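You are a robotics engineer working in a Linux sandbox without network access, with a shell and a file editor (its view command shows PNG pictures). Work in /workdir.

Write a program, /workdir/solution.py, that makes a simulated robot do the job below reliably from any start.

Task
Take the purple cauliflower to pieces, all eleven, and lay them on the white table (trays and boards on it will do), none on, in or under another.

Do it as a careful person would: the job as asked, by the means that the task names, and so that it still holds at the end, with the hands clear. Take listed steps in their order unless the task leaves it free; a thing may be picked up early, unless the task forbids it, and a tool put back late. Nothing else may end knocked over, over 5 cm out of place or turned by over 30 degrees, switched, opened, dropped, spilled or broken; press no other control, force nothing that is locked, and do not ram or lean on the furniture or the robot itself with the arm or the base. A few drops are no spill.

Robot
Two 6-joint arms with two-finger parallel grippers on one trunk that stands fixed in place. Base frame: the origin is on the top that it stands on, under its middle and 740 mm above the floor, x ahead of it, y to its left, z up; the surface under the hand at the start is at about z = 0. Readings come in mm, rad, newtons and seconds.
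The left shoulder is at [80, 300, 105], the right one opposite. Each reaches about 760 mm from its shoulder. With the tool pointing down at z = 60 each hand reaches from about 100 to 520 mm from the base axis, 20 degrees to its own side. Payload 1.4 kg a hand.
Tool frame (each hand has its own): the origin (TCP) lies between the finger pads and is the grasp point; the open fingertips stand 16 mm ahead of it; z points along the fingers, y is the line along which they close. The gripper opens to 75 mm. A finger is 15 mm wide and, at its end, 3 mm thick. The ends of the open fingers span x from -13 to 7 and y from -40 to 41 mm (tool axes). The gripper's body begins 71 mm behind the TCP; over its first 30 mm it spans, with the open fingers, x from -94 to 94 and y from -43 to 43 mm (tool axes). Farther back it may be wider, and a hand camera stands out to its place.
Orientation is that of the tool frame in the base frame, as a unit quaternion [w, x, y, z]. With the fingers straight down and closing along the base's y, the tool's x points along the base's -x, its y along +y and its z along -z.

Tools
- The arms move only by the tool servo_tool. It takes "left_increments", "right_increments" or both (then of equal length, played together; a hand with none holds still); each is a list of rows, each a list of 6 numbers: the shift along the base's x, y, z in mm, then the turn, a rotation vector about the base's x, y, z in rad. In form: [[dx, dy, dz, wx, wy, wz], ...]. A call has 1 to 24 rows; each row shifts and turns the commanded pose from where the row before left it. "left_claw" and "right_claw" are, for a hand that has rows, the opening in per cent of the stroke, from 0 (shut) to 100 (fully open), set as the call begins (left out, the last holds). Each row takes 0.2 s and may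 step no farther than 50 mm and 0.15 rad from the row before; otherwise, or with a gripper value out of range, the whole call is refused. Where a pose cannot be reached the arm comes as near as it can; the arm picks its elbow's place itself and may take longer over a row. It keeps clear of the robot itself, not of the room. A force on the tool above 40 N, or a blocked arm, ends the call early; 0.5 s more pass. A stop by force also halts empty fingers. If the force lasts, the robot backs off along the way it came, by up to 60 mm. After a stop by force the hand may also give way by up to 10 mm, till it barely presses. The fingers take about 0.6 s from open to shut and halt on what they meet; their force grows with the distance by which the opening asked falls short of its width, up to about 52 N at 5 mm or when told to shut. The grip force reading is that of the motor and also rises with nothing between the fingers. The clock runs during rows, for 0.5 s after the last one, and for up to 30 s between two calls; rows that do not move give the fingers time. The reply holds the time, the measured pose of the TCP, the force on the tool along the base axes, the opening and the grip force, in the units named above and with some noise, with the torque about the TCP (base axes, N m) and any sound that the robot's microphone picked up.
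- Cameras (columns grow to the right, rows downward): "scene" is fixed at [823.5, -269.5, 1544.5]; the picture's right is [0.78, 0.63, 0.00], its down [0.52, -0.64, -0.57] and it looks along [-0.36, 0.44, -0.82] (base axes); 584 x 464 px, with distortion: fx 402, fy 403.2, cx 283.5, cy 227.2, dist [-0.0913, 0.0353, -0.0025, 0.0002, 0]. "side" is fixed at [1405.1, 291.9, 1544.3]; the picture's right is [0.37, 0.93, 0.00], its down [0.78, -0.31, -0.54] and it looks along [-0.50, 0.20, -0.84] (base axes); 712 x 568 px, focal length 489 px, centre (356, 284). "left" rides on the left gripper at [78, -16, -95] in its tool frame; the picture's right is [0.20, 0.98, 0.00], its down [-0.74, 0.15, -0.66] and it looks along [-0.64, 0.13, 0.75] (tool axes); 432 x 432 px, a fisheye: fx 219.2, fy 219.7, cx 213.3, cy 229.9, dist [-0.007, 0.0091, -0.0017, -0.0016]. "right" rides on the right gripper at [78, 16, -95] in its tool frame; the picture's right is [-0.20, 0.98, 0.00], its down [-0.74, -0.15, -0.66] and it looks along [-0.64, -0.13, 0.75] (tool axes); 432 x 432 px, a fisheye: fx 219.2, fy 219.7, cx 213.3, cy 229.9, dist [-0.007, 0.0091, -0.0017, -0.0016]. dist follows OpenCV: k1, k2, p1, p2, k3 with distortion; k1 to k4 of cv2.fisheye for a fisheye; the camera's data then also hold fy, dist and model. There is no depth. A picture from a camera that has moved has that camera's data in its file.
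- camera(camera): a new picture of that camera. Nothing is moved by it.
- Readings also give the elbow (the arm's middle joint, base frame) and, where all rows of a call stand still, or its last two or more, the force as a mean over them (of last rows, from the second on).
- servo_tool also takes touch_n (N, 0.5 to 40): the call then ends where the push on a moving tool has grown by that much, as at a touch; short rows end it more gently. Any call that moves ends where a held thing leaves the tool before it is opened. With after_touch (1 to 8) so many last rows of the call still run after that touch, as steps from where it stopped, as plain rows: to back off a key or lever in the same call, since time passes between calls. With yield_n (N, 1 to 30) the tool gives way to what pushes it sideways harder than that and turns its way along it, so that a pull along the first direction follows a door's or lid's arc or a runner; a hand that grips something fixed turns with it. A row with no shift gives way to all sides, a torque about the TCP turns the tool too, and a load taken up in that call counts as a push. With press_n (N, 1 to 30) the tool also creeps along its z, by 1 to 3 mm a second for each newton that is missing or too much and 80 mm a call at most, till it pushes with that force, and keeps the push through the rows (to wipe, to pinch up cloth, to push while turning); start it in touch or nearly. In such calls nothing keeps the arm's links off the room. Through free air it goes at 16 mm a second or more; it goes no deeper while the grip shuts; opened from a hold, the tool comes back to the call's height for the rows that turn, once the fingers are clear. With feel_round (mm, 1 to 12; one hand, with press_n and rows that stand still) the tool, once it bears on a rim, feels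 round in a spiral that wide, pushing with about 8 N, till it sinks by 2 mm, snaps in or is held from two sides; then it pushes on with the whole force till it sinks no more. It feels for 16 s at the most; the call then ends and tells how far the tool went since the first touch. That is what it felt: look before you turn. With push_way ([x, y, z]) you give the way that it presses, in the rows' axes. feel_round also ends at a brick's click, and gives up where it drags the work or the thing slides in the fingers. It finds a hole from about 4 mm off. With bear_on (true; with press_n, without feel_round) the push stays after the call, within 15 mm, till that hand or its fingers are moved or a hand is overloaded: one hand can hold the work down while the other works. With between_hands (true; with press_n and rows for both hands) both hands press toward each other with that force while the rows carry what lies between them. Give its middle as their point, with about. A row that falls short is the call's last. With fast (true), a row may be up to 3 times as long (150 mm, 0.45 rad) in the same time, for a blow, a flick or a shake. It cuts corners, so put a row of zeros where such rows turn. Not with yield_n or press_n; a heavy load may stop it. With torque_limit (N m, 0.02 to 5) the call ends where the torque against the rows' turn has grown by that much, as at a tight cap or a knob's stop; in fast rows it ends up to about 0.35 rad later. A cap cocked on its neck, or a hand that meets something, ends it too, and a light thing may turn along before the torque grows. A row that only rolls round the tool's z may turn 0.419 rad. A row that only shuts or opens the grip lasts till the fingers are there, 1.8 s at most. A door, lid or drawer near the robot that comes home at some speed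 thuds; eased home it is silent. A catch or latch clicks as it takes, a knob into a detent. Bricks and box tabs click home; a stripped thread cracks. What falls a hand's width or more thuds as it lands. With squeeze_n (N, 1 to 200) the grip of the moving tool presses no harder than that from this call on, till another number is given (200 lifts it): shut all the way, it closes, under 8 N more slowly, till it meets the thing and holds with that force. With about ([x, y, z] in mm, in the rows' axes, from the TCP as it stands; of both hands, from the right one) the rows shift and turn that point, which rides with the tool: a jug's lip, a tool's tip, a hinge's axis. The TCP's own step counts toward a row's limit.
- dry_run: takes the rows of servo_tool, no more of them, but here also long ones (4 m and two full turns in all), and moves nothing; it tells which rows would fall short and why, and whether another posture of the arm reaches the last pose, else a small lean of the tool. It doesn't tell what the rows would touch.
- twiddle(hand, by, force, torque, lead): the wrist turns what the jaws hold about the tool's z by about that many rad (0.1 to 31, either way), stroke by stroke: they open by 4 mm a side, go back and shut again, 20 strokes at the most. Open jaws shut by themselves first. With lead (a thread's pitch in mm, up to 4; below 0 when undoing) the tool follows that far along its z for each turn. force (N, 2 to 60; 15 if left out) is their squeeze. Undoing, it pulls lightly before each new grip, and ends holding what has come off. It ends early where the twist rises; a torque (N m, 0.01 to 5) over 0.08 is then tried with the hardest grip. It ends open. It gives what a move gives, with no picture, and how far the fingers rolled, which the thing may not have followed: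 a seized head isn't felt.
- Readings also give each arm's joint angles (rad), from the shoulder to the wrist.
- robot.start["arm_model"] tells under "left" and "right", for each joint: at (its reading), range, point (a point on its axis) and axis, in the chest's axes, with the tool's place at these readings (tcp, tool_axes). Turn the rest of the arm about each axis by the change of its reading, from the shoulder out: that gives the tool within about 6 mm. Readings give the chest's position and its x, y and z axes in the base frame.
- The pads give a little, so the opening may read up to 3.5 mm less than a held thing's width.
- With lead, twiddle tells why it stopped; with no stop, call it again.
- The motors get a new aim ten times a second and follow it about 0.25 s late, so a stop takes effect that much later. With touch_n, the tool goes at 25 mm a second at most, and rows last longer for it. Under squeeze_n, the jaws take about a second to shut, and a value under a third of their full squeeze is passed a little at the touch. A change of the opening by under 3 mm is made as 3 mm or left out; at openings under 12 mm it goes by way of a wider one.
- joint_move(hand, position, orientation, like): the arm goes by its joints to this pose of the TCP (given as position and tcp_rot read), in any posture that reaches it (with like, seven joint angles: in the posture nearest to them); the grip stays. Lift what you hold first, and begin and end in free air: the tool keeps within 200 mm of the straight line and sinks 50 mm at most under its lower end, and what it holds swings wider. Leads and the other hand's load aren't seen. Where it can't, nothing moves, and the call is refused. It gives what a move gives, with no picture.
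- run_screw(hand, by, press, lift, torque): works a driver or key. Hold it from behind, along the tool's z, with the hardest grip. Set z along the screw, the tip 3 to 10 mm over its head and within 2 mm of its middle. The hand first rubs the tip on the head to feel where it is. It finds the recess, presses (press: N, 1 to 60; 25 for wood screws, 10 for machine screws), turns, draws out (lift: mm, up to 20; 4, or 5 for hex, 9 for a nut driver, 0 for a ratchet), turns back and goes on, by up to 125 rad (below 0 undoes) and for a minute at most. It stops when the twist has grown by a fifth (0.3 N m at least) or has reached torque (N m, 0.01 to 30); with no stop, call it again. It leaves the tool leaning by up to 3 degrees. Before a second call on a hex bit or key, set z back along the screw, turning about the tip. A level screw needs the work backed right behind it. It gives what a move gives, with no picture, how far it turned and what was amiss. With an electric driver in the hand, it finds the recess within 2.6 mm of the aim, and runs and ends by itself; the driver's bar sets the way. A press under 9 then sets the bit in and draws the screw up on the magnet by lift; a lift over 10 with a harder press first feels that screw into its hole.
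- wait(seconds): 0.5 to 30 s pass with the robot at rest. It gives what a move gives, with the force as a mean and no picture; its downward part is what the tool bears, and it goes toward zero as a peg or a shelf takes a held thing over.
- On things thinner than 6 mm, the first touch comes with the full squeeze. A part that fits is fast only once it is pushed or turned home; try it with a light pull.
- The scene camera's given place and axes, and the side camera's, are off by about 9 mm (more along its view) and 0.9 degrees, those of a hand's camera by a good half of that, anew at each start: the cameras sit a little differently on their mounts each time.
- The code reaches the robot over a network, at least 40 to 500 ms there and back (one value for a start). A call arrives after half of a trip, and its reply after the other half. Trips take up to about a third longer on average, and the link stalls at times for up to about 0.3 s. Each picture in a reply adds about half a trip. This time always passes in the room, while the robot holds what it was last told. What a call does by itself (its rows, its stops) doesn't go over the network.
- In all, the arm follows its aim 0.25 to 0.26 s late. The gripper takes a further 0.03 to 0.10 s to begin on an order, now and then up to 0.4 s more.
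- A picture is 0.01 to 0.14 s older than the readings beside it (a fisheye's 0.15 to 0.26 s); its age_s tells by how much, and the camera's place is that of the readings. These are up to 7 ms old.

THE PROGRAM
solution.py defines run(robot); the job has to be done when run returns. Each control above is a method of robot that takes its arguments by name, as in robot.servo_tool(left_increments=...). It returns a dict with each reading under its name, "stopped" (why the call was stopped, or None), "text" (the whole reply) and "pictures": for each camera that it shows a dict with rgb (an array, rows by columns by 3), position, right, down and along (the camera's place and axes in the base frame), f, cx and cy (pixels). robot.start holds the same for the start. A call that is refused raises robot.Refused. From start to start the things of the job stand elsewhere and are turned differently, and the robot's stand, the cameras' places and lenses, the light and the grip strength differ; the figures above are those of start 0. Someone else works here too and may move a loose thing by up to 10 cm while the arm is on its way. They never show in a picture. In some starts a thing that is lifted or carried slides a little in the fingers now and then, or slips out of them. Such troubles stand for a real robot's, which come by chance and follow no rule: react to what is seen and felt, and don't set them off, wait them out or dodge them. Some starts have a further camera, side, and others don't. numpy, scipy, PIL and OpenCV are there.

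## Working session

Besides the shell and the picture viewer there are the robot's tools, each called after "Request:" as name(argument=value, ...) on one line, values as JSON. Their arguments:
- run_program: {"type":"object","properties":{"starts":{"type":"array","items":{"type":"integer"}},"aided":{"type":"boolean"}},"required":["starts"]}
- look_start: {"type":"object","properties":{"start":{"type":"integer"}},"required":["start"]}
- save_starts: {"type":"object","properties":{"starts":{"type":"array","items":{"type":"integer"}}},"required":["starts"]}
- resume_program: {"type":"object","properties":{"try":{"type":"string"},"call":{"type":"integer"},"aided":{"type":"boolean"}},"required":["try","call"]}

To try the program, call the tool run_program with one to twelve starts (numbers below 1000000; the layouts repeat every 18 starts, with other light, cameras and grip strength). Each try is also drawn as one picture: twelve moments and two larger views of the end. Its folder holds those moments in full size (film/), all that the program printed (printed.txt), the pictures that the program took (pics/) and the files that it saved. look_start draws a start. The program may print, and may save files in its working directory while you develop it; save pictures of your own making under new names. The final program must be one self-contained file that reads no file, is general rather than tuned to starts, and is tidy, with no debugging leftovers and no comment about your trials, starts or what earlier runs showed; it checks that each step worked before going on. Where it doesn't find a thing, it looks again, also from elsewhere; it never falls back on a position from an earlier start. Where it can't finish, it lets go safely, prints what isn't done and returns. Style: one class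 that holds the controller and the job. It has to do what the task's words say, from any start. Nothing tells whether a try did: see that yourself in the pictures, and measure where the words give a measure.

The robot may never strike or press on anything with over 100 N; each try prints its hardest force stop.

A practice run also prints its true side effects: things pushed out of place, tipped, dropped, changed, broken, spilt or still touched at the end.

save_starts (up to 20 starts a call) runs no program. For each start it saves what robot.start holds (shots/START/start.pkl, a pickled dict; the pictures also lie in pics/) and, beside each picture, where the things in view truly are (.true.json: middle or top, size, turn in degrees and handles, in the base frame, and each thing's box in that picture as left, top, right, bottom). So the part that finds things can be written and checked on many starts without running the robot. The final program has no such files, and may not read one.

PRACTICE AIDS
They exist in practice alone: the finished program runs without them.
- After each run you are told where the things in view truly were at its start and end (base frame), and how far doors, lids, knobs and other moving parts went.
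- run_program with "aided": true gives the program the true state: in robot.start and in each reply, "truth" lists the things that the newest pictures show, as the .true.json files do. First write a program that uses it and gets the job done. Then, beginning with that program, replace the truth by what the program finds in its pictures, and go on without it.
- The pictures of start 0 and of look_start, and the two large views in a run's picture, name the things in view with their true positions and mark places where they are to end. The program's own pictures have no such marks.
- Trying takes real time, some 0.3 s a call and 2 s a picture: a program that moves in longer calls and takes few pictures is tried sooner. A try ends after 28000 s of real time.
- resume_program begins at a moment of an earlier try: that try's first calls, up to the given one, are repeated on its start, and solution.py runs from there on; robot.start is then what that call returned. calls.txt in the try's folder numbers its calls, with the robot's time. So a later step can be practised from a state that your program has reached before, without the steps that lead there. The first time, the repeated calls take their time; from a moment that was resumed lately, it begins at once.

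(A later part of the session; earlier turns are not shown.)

```bash
cd /workdir; ls; ls src dev; wc -l src/*; cat dev/b.sh dev/pr.sh
```

```text
dev
pics
runs
shots
solution.py
src
start0
tmp
dev:
an1.py
an2.py
an3.py
an4.py
an5.py
an6.py
b.sh
base.py
build.sh
c0.pkl
c0D.pkl
c0_B.pkl
c0_B1.pkl
c0_Din.pkl
c0_Dpop.pkl
c0_G1.pkl
c0_hold.pkl
c0_hold2.pkl
c0_holdG.pkl
c0_near.pkl
c0_nearH.pkl
c0_noD.pkl
c0_noDB.pkl
c0_offB.pkl
c0_offC.pkl
c0_offE.pkl
c0_offG.pkl
c0_preA.pkl
c0_preF.pkl
cells.pkl
dome.pkl
e1.py
e10.py
e11.py
e12.py
e13.py
e14.py
e15.py
e16.py
e17.py
e18.py
e19.py
e2.py
e20.py
e21.py
e22.py
e23.py
e24.py
e25.py
e26.py
e27.py
e28.py
e29.py
e3.py
e30.py
e31.py
e4.py
e5.py
e6.py
e7.py
e8.py
e9.py
f1.py
f10.py
f11.py
f12.py
f2.py
f3.py
f4.py
f5.py
f6.py
f7.py
f8.py
f9.py
face363.pkl
face434.pkl
fake.py
geo.py
hull.pkl
hull.py
kin.py
lastpics.sh
lib.py
lib2.py
load.py
mktab.py
mktab2.py
model.py
mont.py
off.py
pr.sh
rect.pkl
s12_J.pkl
s2_A.pkl
s2_A2.pkl
s2_B.pkl
s2_DE.pkl
s2_Drim.pkl
s2_hold.pkl
s2_noB.pkl
s2_over.pkl
s2_over2.pkl
s2_pop.pkl
s2_pry.pkl
s_B.pkl
s_B2.pkl
s_B8.pkl
s_D.pkl
s_hold.pkl
s_hold7.pkl
src_v1
st1.py
st2.py
st3.py
st4.py
stereo.pkl
t1.py
t10.py
t11.py
t12.py
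t13.py
t2.py
t3.py
t4.py
t5.py
t6.py
t7.py
t8.py
t9.py
tab.pkl
top.py
views4.pkl
views_all.pkl
vis.py
w184.pkl
w435.pkl
ws.py
x.py

src:
arm.py
ctl.py
face.py
find.py
geom.py
grips.py
head.py
job.py
shape.py
stage.py
tables.py
vision.py
  117 src/arm.py
  247 src/ctl.py
   66 src/face.py
   90 src/find.py
   74 src/geom.py
  100 src/grips.py
   12 src/head.py
  141 src/job.py
   94 src/shape.py
   56 src/stage.py
   99 src/tables.py
  183 src/vision.py
 1279 total
#!/bin/bash
cd /workdir/src; cat head.py tables.py geom.py shape.py vision.py find.py face.py arm.py grips.py stage.py ctl.py job.py > ../solution.py; cd ../dev; cat x.py "$@" >> ../solution.py
#!/bin/bash
n=$(ls /workdir/runs | sort | tail -1 | cut -d_ -f1); [ -n "$1" ] && n=$1
for d in /workdir/runs/${n}_*; do basename $d; grep -v '^$' $d/printed.txt | cut -c1-${2:-230}; done
```

```bash
cd /workdir; cat src/head.py src/geom.py src/shape.py src/grips.py; head -c 3500 src/tables.py
```

```text
"""Takes the purple cauliflower to pieces and lays them apart on the table."""
import functools
from types import SimpleNamespace

import cv2
import numpy as np
from scipy import ndimage
from scipy.optimize import least_squares
from scipy.spatial import ConvexHull, cKDTree
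from scipy.spatial.distance import cdist
from scipy.spatial.transform import Rotation



# ---------------------------------------------------------------- geometry

X, Y, Z = np.eye(3)
inv = np.linalg.inv
norm = np.linalg.norm


def unit(v):
    v = np.asarray(v, float)
    return v / (norm(v, axis=-1, keepdims=True) + 1e-12)


def dot(a, b):
    return (a * b).sum(-1)


def rot(vector):
    return Rotation.from_rotvec(vector).as_matrix()


def rotvec(matrix):
    return Rotation.from_matrix(matrix[..., :3, :3]).as_rotvec()


def pose(position=(0, 0, 0), axes=np.eye(3)):
    T = np.zeros(np.broadcast_shapes(np.shape(position)[:-1], np.shape(axes)[:-2]) + (4, 4))
    T[..., :3, :3], T[..., :3, 3], T[..., 3, 3] = axes, position, 1
    return T


def frame(z, y):
    """Axes with the given z, and y as near to the given one as can be."""
    z = unit(z)
    y = unit(y - z * dot(y, z)[..., None])
    return np.stack([np.cross(y, z), y, z + 0 * y], -1)


def square(axes):
    u, _, v = np.linalg.svd(np.asarray(axes, float))
    return u @ v


def apply(T, points):
    """Carries one point or a list of points by one pose or by each of a list of poses."""
    points = np.asarray(points, float)
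    shift = T[..., None, :3, 3] if T.ndim > 2 and points.ndim > 1 else T[..., :3, 3]
    return points @ np.swapaxes(T[..., :3, :3], -1, -2) + shift


def about(point, turn):
    """The motion that turns round a point by a rotation vector."""
    R = rot(turn)
    return pose(point - R @ point, R)


def shifted(T, A, B):
    """A pose shifted and turned on the spot by as much as it takes from A to B."""
    return pose(T[:3, 3] + B[:3, 3] - A[:3, 3], square(B[:3, :3] @ A[:3, :3].T @ T[:3, :3]))


def between(A, B, share):
    turn = rotvec(B[:3, :3] @ A[:3, :3].T)
    return pose(A[:3, 3] + share * (B[:3, 3] - A[:3, 3]), rot(share * turn) @ A[:3, :3])


def apart(A, B):
    """Distance and angle between two poses."""
    return norm(A[:3, 3] - B[:3, 3]), norm(rotvec(B[:3, :3] @ A[:3, :3].T))


def back(T, distance):
    return T @ pose(-distance * Z)


# ---------------------------------------------------------------- the cauliflower's shape
# Its frame: x from the stem to the tip along the edge where the two cut faces meet, z up the upright cut face, and the
# florets on the side of -y. Each floret is a cone from the heart, cut off at its root.

HEART = np.array([10.0, 0, 0])
ROOT = 35.5
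CORNERS = dict(
    tip=(0, 45), AB=(31, 90), BD=(61.3, 90), DG=(95.2, 90), GI=(112.2, 90), Is=(142, 90),
    AC=(30.7, 0), CF=(63.4, 0), FH=(95.2, 0), HJ=(114.5, 0), Js=(142, 0), IJ=(141, 46.6),
    ABC=(37.5, 45), BCE=(55.5, 44.1), BDE=(65.2, 60.6), CEF=(64.9, 28.8), DEG=(85.9, 59.1), EFH=(84.5, 32.5),
    EGH=(95.1, 46.5), GHIJ=(111.6, 45.8))
OUTLINES = dict(
    A='tip AB ABC AC', B='AB BD BDE BCE ABC', C='AC CF CEF BCE ABC', D='BD DG DEG BDE', E='BCE BDE DEG EGH EFH CEF',
    F='CF FH EFH CEF', G='DG GI GHIJ EGH DEG', H='FH HJ GHIJ EGH EFH', I='GI Is IJ GHIJ', J='HJ Js IJ GHIJ')
FLORETS = ''.join(OUTLINES)
CORE = 'K'
# What each part shows on the upright cut face, as corners x, z.
FACE = dict(
    K=[-47, 0, -45, 22, -33, 25, -22.5, 20, -15, 16, -9, 14, -14, 20, -19, 23, -14, 29, -4, 34, 6, 36, 20, 36.5, 28, 34,
       41, 21, 45, 0],
    I=[-33, 25, -33, 45, -30, 63, -27, 67, -19, 67, -16, 60, -15, 52, -10, 44, -6, 38, -4, 34, -14, 29, -19, 23, -22.5, 20],
    G=[-4, 34, -4, 39, -8, 49, -16, 60, -19, 67, -14, 78, -4, 83, 1.5, 79, 1, 68, 1, 56, 4, 43, 6, 36],
    D=[6, 36, 5, 43, 7, 58, 1, 68, 1.5, 79, 9, 83, 16, 88, 30, 82, 41, 80, 45, 72, 44.5, 62, 34, 55, 28, 38, 28, 34, 20, 36.5],
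    B=[28, 34, 28, 38, 41, 51, 44.5, 62, 48, 68, 55, 70, 62, 66, 73, 49, 72, 40, 65, 34.5, 54, 34, 46, 29, 41, 21],
    A=[41, 21, 58, 25, 65, 34.5, 72, 37, 81, 32, 83, 14, 82, 7, 72, 2, 66, 4, 61, 0.5, 45, 0])
BOARD = np.array([120.0, 100.0, 12.0])  # half its length, half its width, and its thickness


def direction(polar, round_x):
    a, b = np.radians(polar), np.radians(round_x)
    return np.stack([np.cos(a), -np.sin(a) * np.cos(b), np.sin(a) * np.sin(b)], -1)


def corner(name):
    return direction(*CORNERS[name])


def convex(points):
    """A convex body by its outermost points in evenly spread directions."""
    i = np.arange(150) + 0.5
    ways = direction(np.degrees(np.arccos(1 - i / 75)), i * 137.508)
    points = points[np.unique((points @ ways.T).argmax(0))]
    return SimpleNamespace(points=points, planes=ConvexHull(points).equations, middle=points.mean(0))


def build_shape():
    radius = np.array([[int(row[i:i + 2]) for i in range(0, len(row), 2)] for row in RADIUS.split()], float)
    shade = np.array([[-1 if c == '.' else int(c) for c in row] for row in SHADE.split()])
    rows, columns = np.indices((shade.shape[0] + 1, shade.shape[1] + 1))
    radius = ndimage.map_coordinates(radius, [rows / 2, columns / 2], order=3, mode='nearest')
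    ways = direction(columns * 1.5, 90 - rows * 1.5)
    nodes = HEART + ways * radius[..., None]
    smooth = ways * ndimage.gaussian_filter(radius, 1.2)[..., None]
    normals = unit(np.cross(np.gradient(smooth, axis=1), np.gradient(smooth, axis=0)))
    normals *= np.sign((normals * ways).sum(-1, keepdims=True))
    index = rows * rows.shape[1] + columns
    quads = np.stack([index[:-1, :-1], index[:-1, 1:], index[1:, 1:], index[1:, :-1]], -1).reshape(-1, 4)
    nodes = nodes.reshape(-1, 3)
    cells, normals = nodes[quads].mean(1), unit(normals.reshape(-1, 3)[quads].mean(1))
    depth, axis, roots = [], {}, {}
    for name, outline in OUTLINES.items():
        ring = np.array([corner(c) for c in outline.split()])
        walls = unit(np.cross(ring, np.roll(ring, 1, 0)))
        depth.append((unit(cells - HEART) @ walls.T * np.sign(walls @ ring.mean(0))).min(1))
        axis[name] = unit(np.average(unit(cells - HEART), 0, (depth[-1] > 0) * norm(cells[:, 1:], axis=1)))
        roots[name] = HEART + ring * (ROOT / (ring @ axis[name]))[:, None]
    owner = np.array(list(FLORETS))[np.argmax(depth, 0)]
    bodies = {name: convex(np.vstack([cells[(owner == name) & (np.max(depth, 0) > 0)], roots[name]]))
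              for name in FLORETS}
    stem = np.vstack([-46 * X + 23 * direction(np.full(5, 90), np.linspace(0, 90, 5)), -46 * X])
    bodies[CORE] = convex(np.vstack([stem, *roots.values()]))
    purple = shade.ravel() >= 0
    return SimpleNamespace(nodes=nodes, quads=quads[purple], cells=cells[purple], normals=normals[purple],
                           shade=0.1 * shade.ravel()[purple], owner=owner[purple], axis=axis, bodies=bodies)


SHAPE = build_shape()


def distance_to(body, points):
    """How far points lie outside a convex body; below 0 inside."""
    return (points @ body.planes[:, :3].T + body.planes[:, 3]).max(-1)


def hidden_by(body, points, eye):
    """Which points have the body between them and the eye."""
    at_point = points @ body.planes[:, :3].T + body.planes[:, 3] + 1.0
    at_eye = body.planes[:, :3] @ eye + body.planes[:, 3] + 1.0
    share = at_point / (at_point - at_eye + 1e-9)
    enter = np.where(at_point > at_eye, share, 0).max(1)
    leave = np.where(at_point > at_eye, 1, share).min(1)
    return enter < leave


# ---------------------------------------------------------------- grips, in the head's frame

GRID_CORNER, GRID_STEP = np.array([-70.0, -110, -24]), 2.0
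PAD = np.array([(x, 0, z) for z, edge in ((15, -3), (11, -7), (7, -11), (3, -14), (-2, -19), (-8, -24), (-16, -31))
                for x in np.linspace(7, edge, 4)])


@functools.lru_cache(None)
def distance_grid(name):
    cells = GRID_CORNER + GRID_STEP * np.moveaxis(np.indices((90, 68, 68)), 0, -1)
    return np.array([distance_to(SHAPE.bodies[name], layer) for layer in cells], np.float32)


def room_in(parts, points):
    """How far points lie from the nearest of some parts, up to 22 mm."""
    grid = functools.reduce(np.minimum, map(distance_grid, parts), np.full((90, 68, 68), 22, np.float32))
    return ndimage.map_coordinates(grid, np.moveaxis((points - GRID_CORNER) / GRID_STEP, -1, 0), order=1, cval=22)


def close_on(name, T):
    """What the pads of tools at T meet when they shut on a part.

    Returns the poses centred on it, its widths, its surface's normals under the two pads, and where the pads touch it."""
    planes = SHAPE.bodies[name].planes
    height, slope = apply(T, PAD) @ planes[:, :3].T + planes[:, 3], (T[:, :3, 1] @ planes[:, :3].T)[:, None]
    crossing = -height / np.where(np.abs(slope) < 1e-6, 1e-6, slope)
    far, near = np.where(slope > -1e-6, crossing, 999), np.where(slope > -1e-6, 999, -crossing)
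    hit, sides, normals, touches = far.min(2) + near.min(2) > 0, [], [], []
    for reach in (far, near):
        out = np.where(hit, reach.min(2), -999)
        share = np.exp(out - out.max(1, keepdims=True))
        share /= share.sum(1, keepdims=True)
        sides.append(out.max(1))
        normals.append(unit((planes[reach.argmin(2), :3] * share[..., None]).sum(1)))
        touches.append(share @ PAD)
    return T @ pose(np.outer(sides[0] - sides[1], Y) / 2), sides[0] + sides[1], np.stack(normals, 1), np.stack(touches, 1)


def judge_grips(name, parts, T, obstacles):
    """Centres tools on a floret. Returns their poses, the widths between the pads, and how faulty each grip is."""
    axis, rest = SHAPE.axis[name], parts.replace(name, '')
    T, width, normals, touch = (np.concatenate(column) for column in zip(*(close_on(name, some) for some in np.array_split(T, 8))))
    width = width.clip(1, 75)
    room = np.min([room_in(rest, apply(back(T, way), finger_points(width + extra, 5))).min(1)
                   for way, extra in ((0, 0), (0, 14), (15, 14))], 0)
    apart = np.min([obstacles.query(apply(back(T, way), finger_points(width + 14)), distance_upper_bound=30)[0].min(1)
                    for way in (0, 25)], 0)
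    slope = np.arccos(np.abs(dot(normals, T[:, None, :3, 1])).clip(0, 1)).max(1)
    taper = (normals @ axis).mean(1)
    depth = TIP[2] - touch[..., 2].max(1)
    skew = norm(touch[:, 0] - touch[:, 1], axis=1) / width
    fault = ((slope / 0.35) ** 2 + (np.maximum(0, taper + 0.05) / 0.2) ** 2 + (skew / 0.3) ** 2 + (T[:, :3, 1] @ axis / 0.3) ** 2
             + (np.maximum(0, 14 - depth) / 4) ** 2 + (np.maximum(0, 9 - room) / 4) ** 2 + 3 * np.maximum(0, 2 - room)
             + (np.maximum(0, 20 - apart) / 4) ** 2 + (np.maximum(0, width - 56) / 3) ** 2 + 99 * (width < 15)
             + 1 + T[:, :3, 2] @ axis)
    global DBG; DBG=room,depth,slope,skew,apart,taper,touch
    return T, width, fault


def free_grips(name, parts, obstacles, random):
    """Grips round a floret for which no finger has to be worked into a seam: poses, widths and faults, best first."""
    axis, body, count = SHAPE.axis[name], SHAPE.bodies[name], 1600
    R = frame(-axis + random.normal(0, 0.4, (count, 3)), random.normal(size=(count, 3)))
    centre = HEART + axis * (dot(body.middle - HEART, axis) - 4) + random.normal(0, 4, (count, 3))
    T, width, fault = judge_grips(name, parts, pose(centre - R @ [-4, 0, 3], R), obstacles)
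    best = np.argsort(fault)[:60]
    T, width, fault = T[best], width[best], fault[best]
    for size in (1.0, 0.7, 0.5, 0.3):
        steps = pose(random.normal(0, 4 * size, (6, 60, 3)), rot(random.normal(0, 0.12 * size, (360, 3))).reshape(6, 60, 3, 3))
        tried = [np.concatenate([old, new]) for old, new in zip((T, width, fault), judge_grips(name, parts, (T @ steps).reshape(-1, 4, 4), obstacles))]
        best = tried[2].reshape(7, 60).argmin(0) * 60 + np.arange(60)
        T, width, fault = (column[best] for column in tried)
    best = np.argsort(fault)
    return T[best], width[best], fault[best]


# Where a finger can be worked into the seam beside a floret: the floret, the one that must be gone, the point on the
# seam, the tool's z and y, the width from there to the free side, and the fault of such a grip.
SEAMS = [('D', '', [26, -43, 70], [-0.15, 0.2, -0.96], [0.12, -1, 0], 41, 2.0),
         ('G', 'D', [-22, -15, 69], [0.24, 0.25, -0.94], [-0.96, 0, -0.25], 31, 2.0),
         ('B', 'D', [75, -13, 36], [-0.72, 0.23, -0.66], [0.68, 0.05, -0.73], 42, 2.0),
         ('B', '', [61, -44, 42], [-0.62, 0.38, -0.68], [0, -0.87, -0.49], 50, 2.5),
         ('I', '', [-32, -39, 38], [0.6, 0.37, -0.71], [0, -0.89, -0.45], 48, 2.5),
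         ('J', '', [-32, -38, 40], [0.6, 0.71, -0.37], [0, 0.45, 0.89], 48, 2.5)]


def grips_on(name, parts, obstacles, random):
    """Ways to take a floret: the tool's pose, the opening to come with, the fault, and the side of the finger, if any,
    that has to be worked into a seam."""
    grips = [SimpleNamespace(pose=T, gap=min(width + 16, 75), fault=fault, seam=0)
             for T, width, fault in zip(*free_grips(name, parts, obstacles, random))]
    for floret, gone, point, z, y, width, fault in SEAMS:
        if floret == name and not set(gone) & set(parts):
            axes = frame(z, y)
            middle = point - axes[:, 1] * ((width + 8) / 2 + 1.5)
            grips += [SimpleNamespace(pose=pose(middle - R @ TIP, R), gap=width + 8, fault=fault, seam=side)
                      for side, R in ((1, axes), (-1, axes @ FLIP[:3, :3]))]
    return grips
# The cauliflower's dome by direction from its heart. Columns run from the tip (0 degrees) to the stem (144 degrees),
# rows from the upright cut face to the one that it lies on.
# Its radius in mm, two digits for every 3 degrees:
RADIUS = """
76717071737374767570687275788082818082807879818281818283828585858282817976737975676561595755535151
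76717071747474777672707377798283828283817980838584838486868584838384838280747476716865605755535151
76717171747475777774727479808283838484827981858686868686868584838585848482757577767269656057535351
76717171757575777775737680818283848484827982858686868686858483838585848482767577777571696560585651
76717173757576777775747781818283848483827981848585868686868482818484848381767677777472706861585651
76717174767676787875747781818283848382817979838485868686868582828484848381767677767372706860545251
76717275767676787875747780818283838383828078818486878786868482848585858281787677757372706860535251
76717276767677787876747679808183838384848278798487878786858283858586858381807677757271696761575651
76717376777677787876757578808183838384858379798286878684838184858585858381807777757471696661605651
76717376777676787877757578808183838385858379787983848382818184848484848280797576767573706562605651
76717376777676787978767577808183838384848279787981828081818386858484848281787575767673696561565551
76717475777676798079777576798184848483828079798083848384848485858585848281787676767573696561595651
76717475777676798079787675778184848381807980828486878786868483838484848280777676747371676461615651
76717475777676787980797674768083838179787983848587888787878683828283838279757574737067666461605651
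76727474767676787979787674747780807977788183848687878787878785808081818076737372716865646259575651
76727474767676787979787673747677787877778182848687878686868684797778787876737272706764636258565551
76737474767676787878777572737577798179777982848586868585858482797879808078747376757165656359575651
76737474767676787878777573747779828382797882858686858484838181818182838380777577777369656462595651
76747474767676777879777574787980838483817880858687868484828183848283838381777576767472666463605651
76757475777677787879777575808081828484848179828586858383818284858483828180787575757472686362615651
76757475777677787878767577818180828384848379808284838182828385858483828180787474757471696562615651
76757476777577787778767578818281818284858480798384838485848384848383828180787475757471686663595651
76757477777475787777757578828381818284848481828585848586858383848382818179777475757471686663605651
76767577777274777777757478828282828283848280838685858585868583848383828078767576767370686664615651
76767577777274777776757478818283848382817979828586868686868583838383828077767576757371686564615651
76767577777374767776747478818283858482807879828486878787868583818383828177757576767472696563605651
76767577767473747675737378808284858582807879828486878787868582818283838278747475767573706663585651
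76767576757372727574737377798384858483807979848586868787868683808283838179757475767472686463605551
76767676747272707473727378798183848383807979848585858586878784808082828079777373727268635960585451
76767676747271697372727378798081828283827978838584848486878581798081817978747272687163595756565351
76767676747270697272727278797978808182827978828183828284868580797980817976747171676761595757565351
"""
# Its shade from dark (0) to light (9), a digit for every 1.5 degrees; a dot where it is not purple:
SHADE = """
............................5....................................6....
```

```bash
cd /workdir; cat src/arm.py src/stage.py src/ctl.py
```

```text
# ---------------------------------------------------------------- the arms

HANDS = ('left', 'right')
JOINTS = [0, 1, 3, 4, 5, 6]
STIFFNESS = np.array([80e3, 80e3, 80e3, 10e3, 10e3, 10e3])  # N mm for each rad that a joint is off its aim
TIP = np.array([2.0, 0, 16])
FLIP = pose(axes=rot(np.pi * Z))
POLE = np.array([10.0, 0])


def elbow_room(points):
    """How far points lie inside the space over the table that is free of walls, and from the robot's pole."""
    return np.min([700 - points[..., 0], 425 - np.abs(points[..., 1]), points[..., 0] + 190,
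                   norm(points[..., :2] - POLE, axis=-1) - 55], 0).min(-1)


def make_arm(model, chest):
    axes = unit(np.array(model['axis'])[JOINTS]) @ chest[:3, :3].T
    points = apply(chest, np.array(model['point'])[JOINTS])
    tool = chest @ pose(model['tcp'], square(np.array(model['tool_axes']).T))
    wrist = points[5] + axes[5] * dot(points[4] - points[5], axes[5])
    arm = SimpleNamespace(
        home=np.array(model['at'])[JOINTS], limits=np.array(model['range'])[JOINTS].T, axes=axes, points=points, tool=tool,
        cross=np.array([np.cross(np.eye(3), axis) for axis in axes]), wrist=apply(inv(tool), wrist),
        lengths=norm(np.diff(np.vstack([points[1:4], wrist]), axis=0), axis=1))
    arm.zero = bearings(arm, tool)
    arm.signs = np.sign(np.diag(bearings(arm, forward(arm, arm.home + 0.1 * np.eye(6))[0]) - arm.zero))
    return arm


def forward(arm, angles):
    """The tool's pose, and a point and the direction of each joint's axis, for one posture or many."""
    change = (angles - arm.home)[..., None, None]
    turns = np.eye(3) + np.sin(change) * arm.cross + (1 - np.cos(change)) * (arm.cross @ arm.cross)
    R, shift, points, axes = np.eye(3), 0, np.empty(angles.shape + (3,)), np.empty(angles.shape + (3,))
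    for i in range(6):
        points[..., i, :], axes[..., i, :] = R @ arm.points[i] + shift, R @ arm.axes[i]
        R = R @ turns[..., i, :, :]
        shift = points[..., i, :] - R @ arm.points[i]
    return pose(shift, R) @ arm.tool, points, axes


def bearings(arm, T):
    """The six angles that a pose of the tool asks of an ideal arm; the elbow is overstretched if it is too far."""
    wrist, z = apply(T, arm.wrist) - arm.points[0], T[..., :3, 2]
    ahead = unit(wrist * [1, 1, 0])
    aside = np.cross(Z, ahead)
    hand = unit(z - aside * dot(z, aside)[..., None])
    upper, fore, short = arm.lengths
    shoulder = arm.points[1] - arm.points[0]
    out = dot(wrist - short * hand, ahead) - norm(shoulder[:2])
    up = wrist[..., 2] - short * hand[..., 2] - shoulder[2]
    bend = np.arccos(np.clip((out ** 2 + up ** 2 - upper ** 2 - fore ** 2) / (2 * upper * fore), -1, 1))
    lift = np.arctan2(up, out) + np.arctan2(fore * np.sin(bend), upper + fore * np.cos(bend))
    pitch = np.arctan2(dot(hand, ahead), -hand[..., 2]) - lift + bend
    hinge = np.cross(aside, hand)
    roll = np.arctan2(dot(T[..., :3, 1], hinge), dot(T[..., :3, 0], hinge))
    return np.stack([np.arctan2(ahead[..., 1], ahead[..., 0]), lift, np.where(bend > 0.45, bend, -9), pitch,
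                     np.arcsin(dot(z, aside).clip(-1, 1)), roll], -1)


def posture(arm, T):
    """Rough joint angles for one pose or many, and how far inside their limits they lie."""
    angles = arm.home + arm.signs * (bearings(arm, T) - arm.zero)
    return angles, np.minimum(angles - arm.limits[0] - [0, 0, 0, 0, 0.2, 0], arm.limits[1] - [0, 0, 0, 0, 0.2, 0] - angles).min(-1)


def jacobian(T, points, axes):
    return np.vstack([np.cross(axes, T[:3, 3] - points).T, axes.T])


def inverse(arm, goal, angles, margin=0.03):
    """Joint angles for a pose of the tool, sought from the given ones; None if there are none."""
    scale = np.repeat([1.0, 200.0], 3)
    for _ in range(40):
        T, points, axes = forward(arm, angles)
        miss = np.r_[goal[:3, 3] - T[:3, 3], rotvec(goal[:3, :3] @ T[:3, :3].T)] * scale
        if norm(miss) < 0.1:
            return angles
        J = jacobian(T, points, axes) * scale[:, None]
        step = np.linalg.solve(J.T @ J + 25 * np.eye(6), J.T @ miss)
        angles = np.clip(angles + step * min(1, 0.4 / np.abs(step).max()), arm.limits[0] + margin, arm.limits[1] - margin)
    return None


def strain(arm, angles, point, force):
    """How far the joints' aims must lie ahead for the hand to exert a force at a point (both in the base frame)."""
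    _, points, axes = forward(arm, angles)
    return dot(np.cross(axes, point[..., None, :] - points), force[..., None, :]) / STIFFNESS


def finger_points(gap, spacing=12):
    """Points on the two fingers, in the tool's frame."""
    outline = []
    for z in np.r_[np.arange(16, -26, -spacing), -38, -58]:
        edges = np.interp(-z, [-16, -6, 4, 25, 38, 54], [-3, -12, -21, -40, -60, -95]), np.interp(-z, [-16, 18], [7, 11])
        outline += [(x, z) for x in np.linspace(*edges, int((edges[1] - edges[0]) / (spacing * (1.6 - z / 30))) + 2)]
    x, z = np.array(outline).T
    thick = np.interp(-z, [-16, 8, 42, 70], [3, 5, 28, 15])
    points = np.vstack([np.c_[x, side * (1e-3 + share * thick), z] for side in (-1, 1) for share in (0, 1)])
    return points + np.sign(points * Y) * np.asarray(gap)[..., None, None] / 2


def palm_points(camera):
    """Points on the rest of a gripper, with its camera."""
    ring = np.radians(np.arange(0, 360, 45))
    points = [[(x, y, z) for x in (-90, -55, -22, 10) for y in (-50, 0, 50) for z in (-82, -65)]]
    points += [np.c_[36 * np.cos(ring) - 44.5, 36 * np.sin(ring), np.full(8, z)] for z in (-100, -135, -170, -205)]
    points.append([camera * share + (1 - share) * np.array([10, 0, -110]) for share in (0, 0.35, 0.7)])
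    points.append([camera + [2 + x, y, z - 5] for x in (-14, 14) for y in (-14, 14) for z in (-14, 14)])
    return np.vstack(points)


def hand_points(gap, camera):
    return np.vstack([finger_points(gap), palm_points(camera)])


# ---------------------------------------------------------------- where the two hands work together

PULL = 38.0  # N, the hardest pull on a floret
LAG = 0.46  # rad; an arm counts as blocked when a joint is much farther than this from its aim
KNUCKLES = np.array([(0, 0, 16), (-90, -50, -70), (-90, 50, -70), (10, -55, -70), (10, 55, -70), (100, 0, -105),
                     (-80, 0, -205), (-10, 0, -205), (-45, -36, -205), (-45, 36, -205)], float)


def hold_grips():
    """The two ways to take the core from the upright cut face, between its underside and the seat of floret D."""
    axes = frame([[-0.26, -1, 0], [0.26, -1, 0]], np.array([Z, -Z]))
    return pose([[19.5, -17, 17.5], [16.5, -17, 17.5]] - axes @ TIP, axes)


def strain_cost(arm, T, point, force):
    """How awkward it is for an arm to reach tool poses and to pull there; also the middle line of the arm."""
    angles, margin = posture(arm, T)
    bent = angles + strain(arm, angles, point, force)
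    (_, joints, _), (sprung, sprung_joints, _) = forward(arm, angles), forward(arm, bent)
    away, away_margin = posture(arm, back(T, 60))
    margin = np.min([margin, away_margin, np.minimum(bent - arm.limits[0], arm.limits[1] - bent).min(1)], 0)
    points = np.concatenate([apply(T, KNUCKLES), apply(sprung, KNUCKLES), apply(sprung, [[0, 0, 70]])], 1)
    links = np.concatenate([joints[:, 2:], sprung_joints[:, 2:], forward(arm, away)[1][:, 2:]], 1)
    room = np.min([points[..., 2].min(1) - 80, links[..., 2].min(1) - 110, elbow_room(points) - 30, elbow_room(links) - 60], 0)
    jump = norm(sprung[:, :3, 3] - T[:, :3, 3], axis=1)
    cost = (np.maximum(0, 0.2 - margin) / 0.06) ** 2 + (np.maximum(0, -room) / 8) ** 2 + jump / 60
    cost += (np.maximum(0, np.abs(bent - angles).max(1) - LAG + 0.03) / 0.04) ** 2
    return cost, angles, np.concatenate([joints[:, 2:], (joints[:, 2:3] + joints[:, 3:4]) / 2], 1)


def stage(arms, grips, faults, axis, random, near=None):
    """A pose of the head in which one arm can hold it and the other can pull along an axis.

    Each arm has a choice of grips. Returns the pose, the number of each arm's grip, and the cost."""
    count = 4000
    T = pose(random.uniform([250, -120, 130], [500, 120, 280], (count, 3)), Rotation.random(count, random).as_matrix())
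    picks = np.stack([random.integers(len(choice), size=count) for choice in grips], 1)
    for spread in np.geomspace(0.5, 0.04, 7):
        force, heart = PULL * T[:, :3, :3] @ axis, apply(T, HEART)
        fits = [strain_cost(arm, T @ choice[pick], heart, sign * force)
                for arm, choice, pick, sign in zip(arms, grips, picks.T, (-1, 1))]
        room = norm(fits[0][2][:, :, None] - fits[1][2][:, None], axis=3).min((1, 2))
        cost = fits[0][0] + fits[1][0] + faults[picks[:, 1]] + (np.maximum(0, 130 - room) / 10) ** 2 + heart[:, 2] / 150
        cost += (heart[:, 1] / 150) ** 2
        if near is not None:
            cost += 0.15 * norm(fits[near[0]][1] - near[1], axis=1)
        best = np.argsort(cost)[:int(300 * spread)]
        result = T[best[0]], picks[best[0]], cost[best[0]]
        parents = np.resize(best, 1500)
        T, picks, size = T[parents], picks[parents], spread * (np.arange(1500) >= len(best))[:, None]
        T = pose(T[:, :3, 3] + 100 * size * random.normal(size=(1500, 3)), rot(size * random.normal(size=(1500, 3))) @ T[:, :3, :3])
        fresh = random.random(1500) < 0.5 * size[:, 0]
        picks[fresh, 1] = random.integers(len(grips[1]), size=fresh.sum())
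    return result


# ---------------------------------------------------------------- the controller and the job

class Trouble(Exception):
    """A step did not work."""


class Cook:
    """Drives both arms and does the job."""

    def __init__(self, robot):
        self.robot = robot
        self.now = dict(robot.start)
        self.random = np.random.default_rng(0)
        chest = pose(self.now['chest position'], np.array(self.now['chest axes']).T)
        self.arm = {hand: make_arm(self.now['arm_model'][hand], chest) for hand in HANDS}
        self.aim = {hand: self.tool(hand) for hand in HANDS}
        self.nominal = {hand: inv(self.tool(hand)) @ make_view(self.now['pictures'][hand]).pose for hand in HANDS}
        self.mount = dict(self.nominal)
        self.mounts = {hand: [] for hand in HANDS}
        self.parts = FLORETS + CORE
        self.head = {}  # the head's pose by each arm's own readings
        self.board = {}  # and that of the board's top
        self.carrier = None  # the hand that carries the head
        self.load = {hand: np.empty((0, 3)) for hand in HANDS}  # points on what a hand carries, in its frame
        self.pops = 0

    # -- readings

    def tool(self, hand):
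        w, x, y, z = self.now[hand + '_tcp_rot']
        return pose(self.now[hand + '_position'], Rotation.from_quat([x, y, z, w]).as_matrix())

    def angles(self, hand):
        return np.array(self.now[hand + '_joint angles'])[JOINTS]

    def gap(self, hand):
        return self.now[hand + '_finger_gap']

    def force(self, hand):
        return np.array(self.now.get(hand + '_mean force', self.now[hand + '_contact_force']))

    def call(self, control, **arguments):
        reply = getattr(self.robot, control)(**arguments)
        before = self.tool(self.carrier or HANDS[0])
        if control == 'servo_tool':
            self.now = {key: value for key, value in self.now.items() if 'mean' not in key}
        self.now.update(reply)
        if self.carrier:
            old = self.head[self.carrier]
            new = self.tool(self.carrier) @ inv(before) @ old
            self.head = {hand: shifted(new, old, T) for hand, T in self.head.items()}
        self.pops += reply['text'].count('pop')
        return reply

    # -- moving

    def play(self, paths, rest=0, **options):
        """Takes hands through lists of poses, together. False if the move was stopped."""
        length = max(map(len, paths.values()))
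        paths = {hand: [self.aim[hand]] + list(path) + [path[-1]] * (length - len(path) + rest)
                 for hand, path in paths.items()}
        rows = {hand: [] for hand in paths}
        for i in range(length + rest):
            count = int(max(max(np.array(apart(*path[i:i + 2])) / [48, 0.145]) for path in paths.values())) + 1
            for hand, path in paths.items():
                A, B = path[i:i + 2]
                rows[hand] += [(np.r_[B[:3, 3] - A[:3, 3], rotvec(B[:3, :3] @ A[:3, :3].T)] / count).tolist()] * count
        for first in range(0, max(map(len, rows.values())), 24):
            chunk = {hand + '_increments': rows[hand][first:first + 24] for hand in paths}
            if self.call('servo_tool', **chunk, **options)['stopped']:
                self.aim.update({hand: self.tool(hand) for hand in paths})
                return False
        self.aim.update({hand: path[-1] for hand, path in paths.items()})
        return True

    def line(self, hand, goal, step=20, rest=1, **options):
        distance, angle = apart(self.aim[hand], goal)
        count = int(max(distance / step, angle / 0.12)) + 1
        return self.play({hand: [between(self.aim[hand], goal, (i + 1) / count) for i in range(count)]}, rest, **options)

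    def offset(self, hand, goal):
        """The aim that would bring the tool from where it is to a goal, the sag staying as it is."""
        return shifted(self.aim[hand], self.tool(hand), goal)

    def settle(self, hand, goal, within_mm=1.0, tries=4, **options):
        for _ in range(tries):
            distance, angle = apart(self.tool(hand), goal)
            if distance < within_mm and angle < 0.02:
                break
            self.line(hand, between(self.aim[hand], self.offset(hand, goal), 0.9), 8, **options)

    def sag(self, hand):
        """How far each joint is from its aim."""
        aim, now = (inverse(self.arm[hand], T, self.angles(hand), 0) for T in (self.aim[hand], self.tool(hand)))
        return np.zeros(6) if aim is None or now is None else aim - now

    def loaded(self, hand, goal, force, point, sag):
        """The aim at which the tool, held back at a goal, pushes with a force at one of its points."""
        angles = inverse(self.arm[hand], goal, self.angles(hand), -0.3)
        if angles is None:
            raise Trouble('a pose is out of reach')
        T, points, axes = forward(self.arm[hand], angles)
        return forward(self.arm[hand], angles + sag + np.cross(axes, apply(T, point) - points) @ force / STIFFNESS)[0]

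    def jaws(self, hand, gap, rows=4, **options):
        return self.play({hand: [self.aim[hand]] * rows}, **{hand + '_claw': float(np.clip(gap / 0.75, 0, 100))}, **options)

    def body(self, hand, angles, gap=75):
        """Points on a hand, and the middle line of its arm."""
        T, joints, _ = forward(self.arm[hand], angles)
        links = np.vstack([np.linspace(a, b, 6) for a, b in zip(joints[1:], joints[2:])])
        return apply(T, np.vstack([hand_points(gap, self.nominal[hand][:3, 3]), self.load[hand]])), links

    def clearance(self, hand, angles, others, gap=75, floor=0):
        """The least room between an arm in a posture and the table, the robot itself and the head."""
        points, links = self.body(hand, angles, gap)
        shoulder = self.arm[hand].points[0]
        room = [points[:, 2].min() - floor, links[6:, 2].min() - 58,
                elbow_room(points), elbow_room(links) - 35,
                norm(points - np.c_[np.tile(shoulder[:2], (len(points), 1)), points[:, 2].clip(0, 130)], axis=1).min() - 75,
                cdist(points, links[:8]).min() - 50, cdist(points, others[0]).min() - 35, cdist(links, others[1]).min() - 100,
                cdist(points, others[1]).min() - 60, cdist(links, others[0]).min() - 60]
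        if self.head and self.carrier != hand:
            local = apply(inv(self.head.get(hand, next(iter(self.head.values())))), points)
            near = local[norm(local - HEART, axis=1) < 130]
            room += [distance_to(SHAPE.bodies[name], near).min(initial=99) - 10 for name in self.parts]
        return min(room)

    def others(self, hand):
        other = HANDS[hand == 'left']
        return self.body(other, self.angles(other), self.gap(other))

    def solve(self, hand, goal):
        """Joint angles for a pose of the tool; None if it is out of reach."""
        arm = self.arm[hand]
        for seed in (self.angles(hand), arm.home, arm.home + 1.6 * np.eye(6)[5], arm.home - 1.6 * np.eye(6)[5]):
            angles = inverse(arm, goal, seed)
            if angles is not None:
                return angles
        return None

    def travel(self, hand, goal, **options):
        """Takes a hand to a pose through free air, by its joints."""
        arm, others = self.arm[hand], self.others(hand)
        first = inverse(arm, self.aim[hand], self.angles(hand))
        first, last = self.angles(hand) if first is None else first, self.solve(hand, goal)
        if last is None:
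            raise Trouble('a pose is out of reach')

        def steps(way, size):
            return np.vstack([np.linspace(a, b, int(np.abs(b - a).max() / size) + 2)[1:] for a, b in zip(way, way[1:])])

        def room(angles):
            return self.clearance(hand, angles, others, floor=55)

        def limited(angles):
            return np.clip(angles, arm.limits[0] + 0.03, arm.limits[1] - 0.03)

        def escape(angles):
            way = [angles]
            while len(way) < 9 and room(way[-1]) < 20:
                way.append(max(limited(way[-1] + 0.06 * unit(self.random.normal(size=(24, 6)))), key=room))
            return way

        for wanted in (15, 8, 0, -8):
            leaving, coming = escape(first), escape(last)[::-1]
            least = min(wanted, room(leaving[-1]) - 2, room(coming[0]) - 2)
            for attempt in range(200):
                vias = np.linspace(leaving[-1], coming[0], 3 + attempt % 2)[1:-1]
                vias += self.random.normal(0, min(0.1 + attempt / 100, 0.7), vias.shape) * (attempt > 0)
                way = steps([leaving[-1], *limited(vias), coming[0]], 0.075)
                if all(room(angles) > least for angles in self.random.permutation(way)):
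                    way = [*leaving[1:], *way, *coming[1:]][:-1]
                    if not self.play({hand: [forward(arm, angles)[0] for angles in way] + [goal]}, 2, **options):
                        raise Trouble('the arm was stopped on its way')
                    return
        raise Trouble('no free way')

    def park(self, hand):
        """Takes a hand up to its own side."""
        base = self.arm[hand].points[0]
        self.travel(hand, pose([base[0] + 330, 1.05 * base[1], 250], frame([0.7, 0, -0.7], Y)))

    def carry(self, hand):
        """Notes which hand now has the head, if any."""
        if self.carrier:
            self.load[self.carrier] = np.empty((0, 3))
        self.carrier, self.board = hand, {}
        if hand:
            points = np.vstack([SHAPE.bodies[name].points for name in self.parts])
            self.load[hand] = apply(inv(self.tool(hand)) @ self.head[hand], convex(points).points)

    # -- seeing

    def picture(self, hand):
        """A new picture from a hand, and the pose of its camera."""
        view = make_view(self.call('camera', camera=hand)['pictures'][hand])
        if self.gap(hand) > 70 and len(self.mounts[hand]) < 3:
            mount = true_mount(view, self.nominal[hand], self.gap(hand))
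            if mount is not None:
                self.mounts[hand].append(mount)
                self.mount[hand] = min(self.mounts[hand][::-1], key=lambda a: sum(apart(a, b)[0] for b in self.mounts[hand]))
        return view, view.pose @ inv(self.nominal[hand]) @ self.mount[hand]

    def eye_pose(self, hand, target, distance):
        """A free pose from which a hand's camera looks down at a point."""
        others, choices = self.others(hand), []
        toward = unit((target - self.arm[hand].points[0]) * [1, 1, 0])
        for swing in np.radians([0, 30, -30, 60, -60]):
            for lean in np.radians([25, 10, 40, 55]):
                ahead = rot(swing * Z) @ toward
                along = np.sin(lean) * ahead - np.cos(lean) * Z
                axes = frame(along, -ahead)
                goal = pose(target - distance * along, axes @ rot(-0.3 * X)) @ inv(self.nominal[hand])
                angles = inverse(self.arm[hand], goal, self.arm[hand].home)
                if angles is not None:
                    choices.append((min(self.clearance(hand, angles, others, floor=55), 25), goal))
                    if choices[-1][0] == 25:
                        return goal
        if not choices or max(room for room, _ in choices) < 5:
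            raise Trouble('no place to look from')
        return max(choices, key=lambda choice: choice[0])[1]

    def follow(self, hand, slack=(10.0, 0.08)):
        """Looks at the head where it is expected and notes where it is. False if it is not seen there."""
        view, camera = self.picture(hand)
        head, board = self.head[hand], self.board.get(hand)
        if unit(apply(inv(head), camera[:3, 3]) - [15, 0, 30])[1] > 0.55:
            (T, score), B = track_face(view, inv(camera) @ head, self.parts, slack), None
            good = score > 0.38
        else:
            if board is not None:
                P = inv(head) @ board
                board = head @ pose(P[:3, 3] * [1, 1, 0], rot(np.arctan2(P[1, 0], P[0, 0]) * Z))
            T, B, score = track(view, inv(camera) @ head, None if board is None else inv(camera) @ board, self.parts, slack)
            if score < 0.6 and board is not None and blobs(view, 150):
                fit = recognise(view, camera, blobs(view, 150)[0], self.parts, [head], board)
                T, B, score = max((T, B, score), fit, key=lambda item: item[2])
            good = score > 0.45
        if good:
            self.head[hand] = camera @ T
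            if B is not None:
                self.board[hand] = camera @ B
        self.seen = view, T, score
        return good
```

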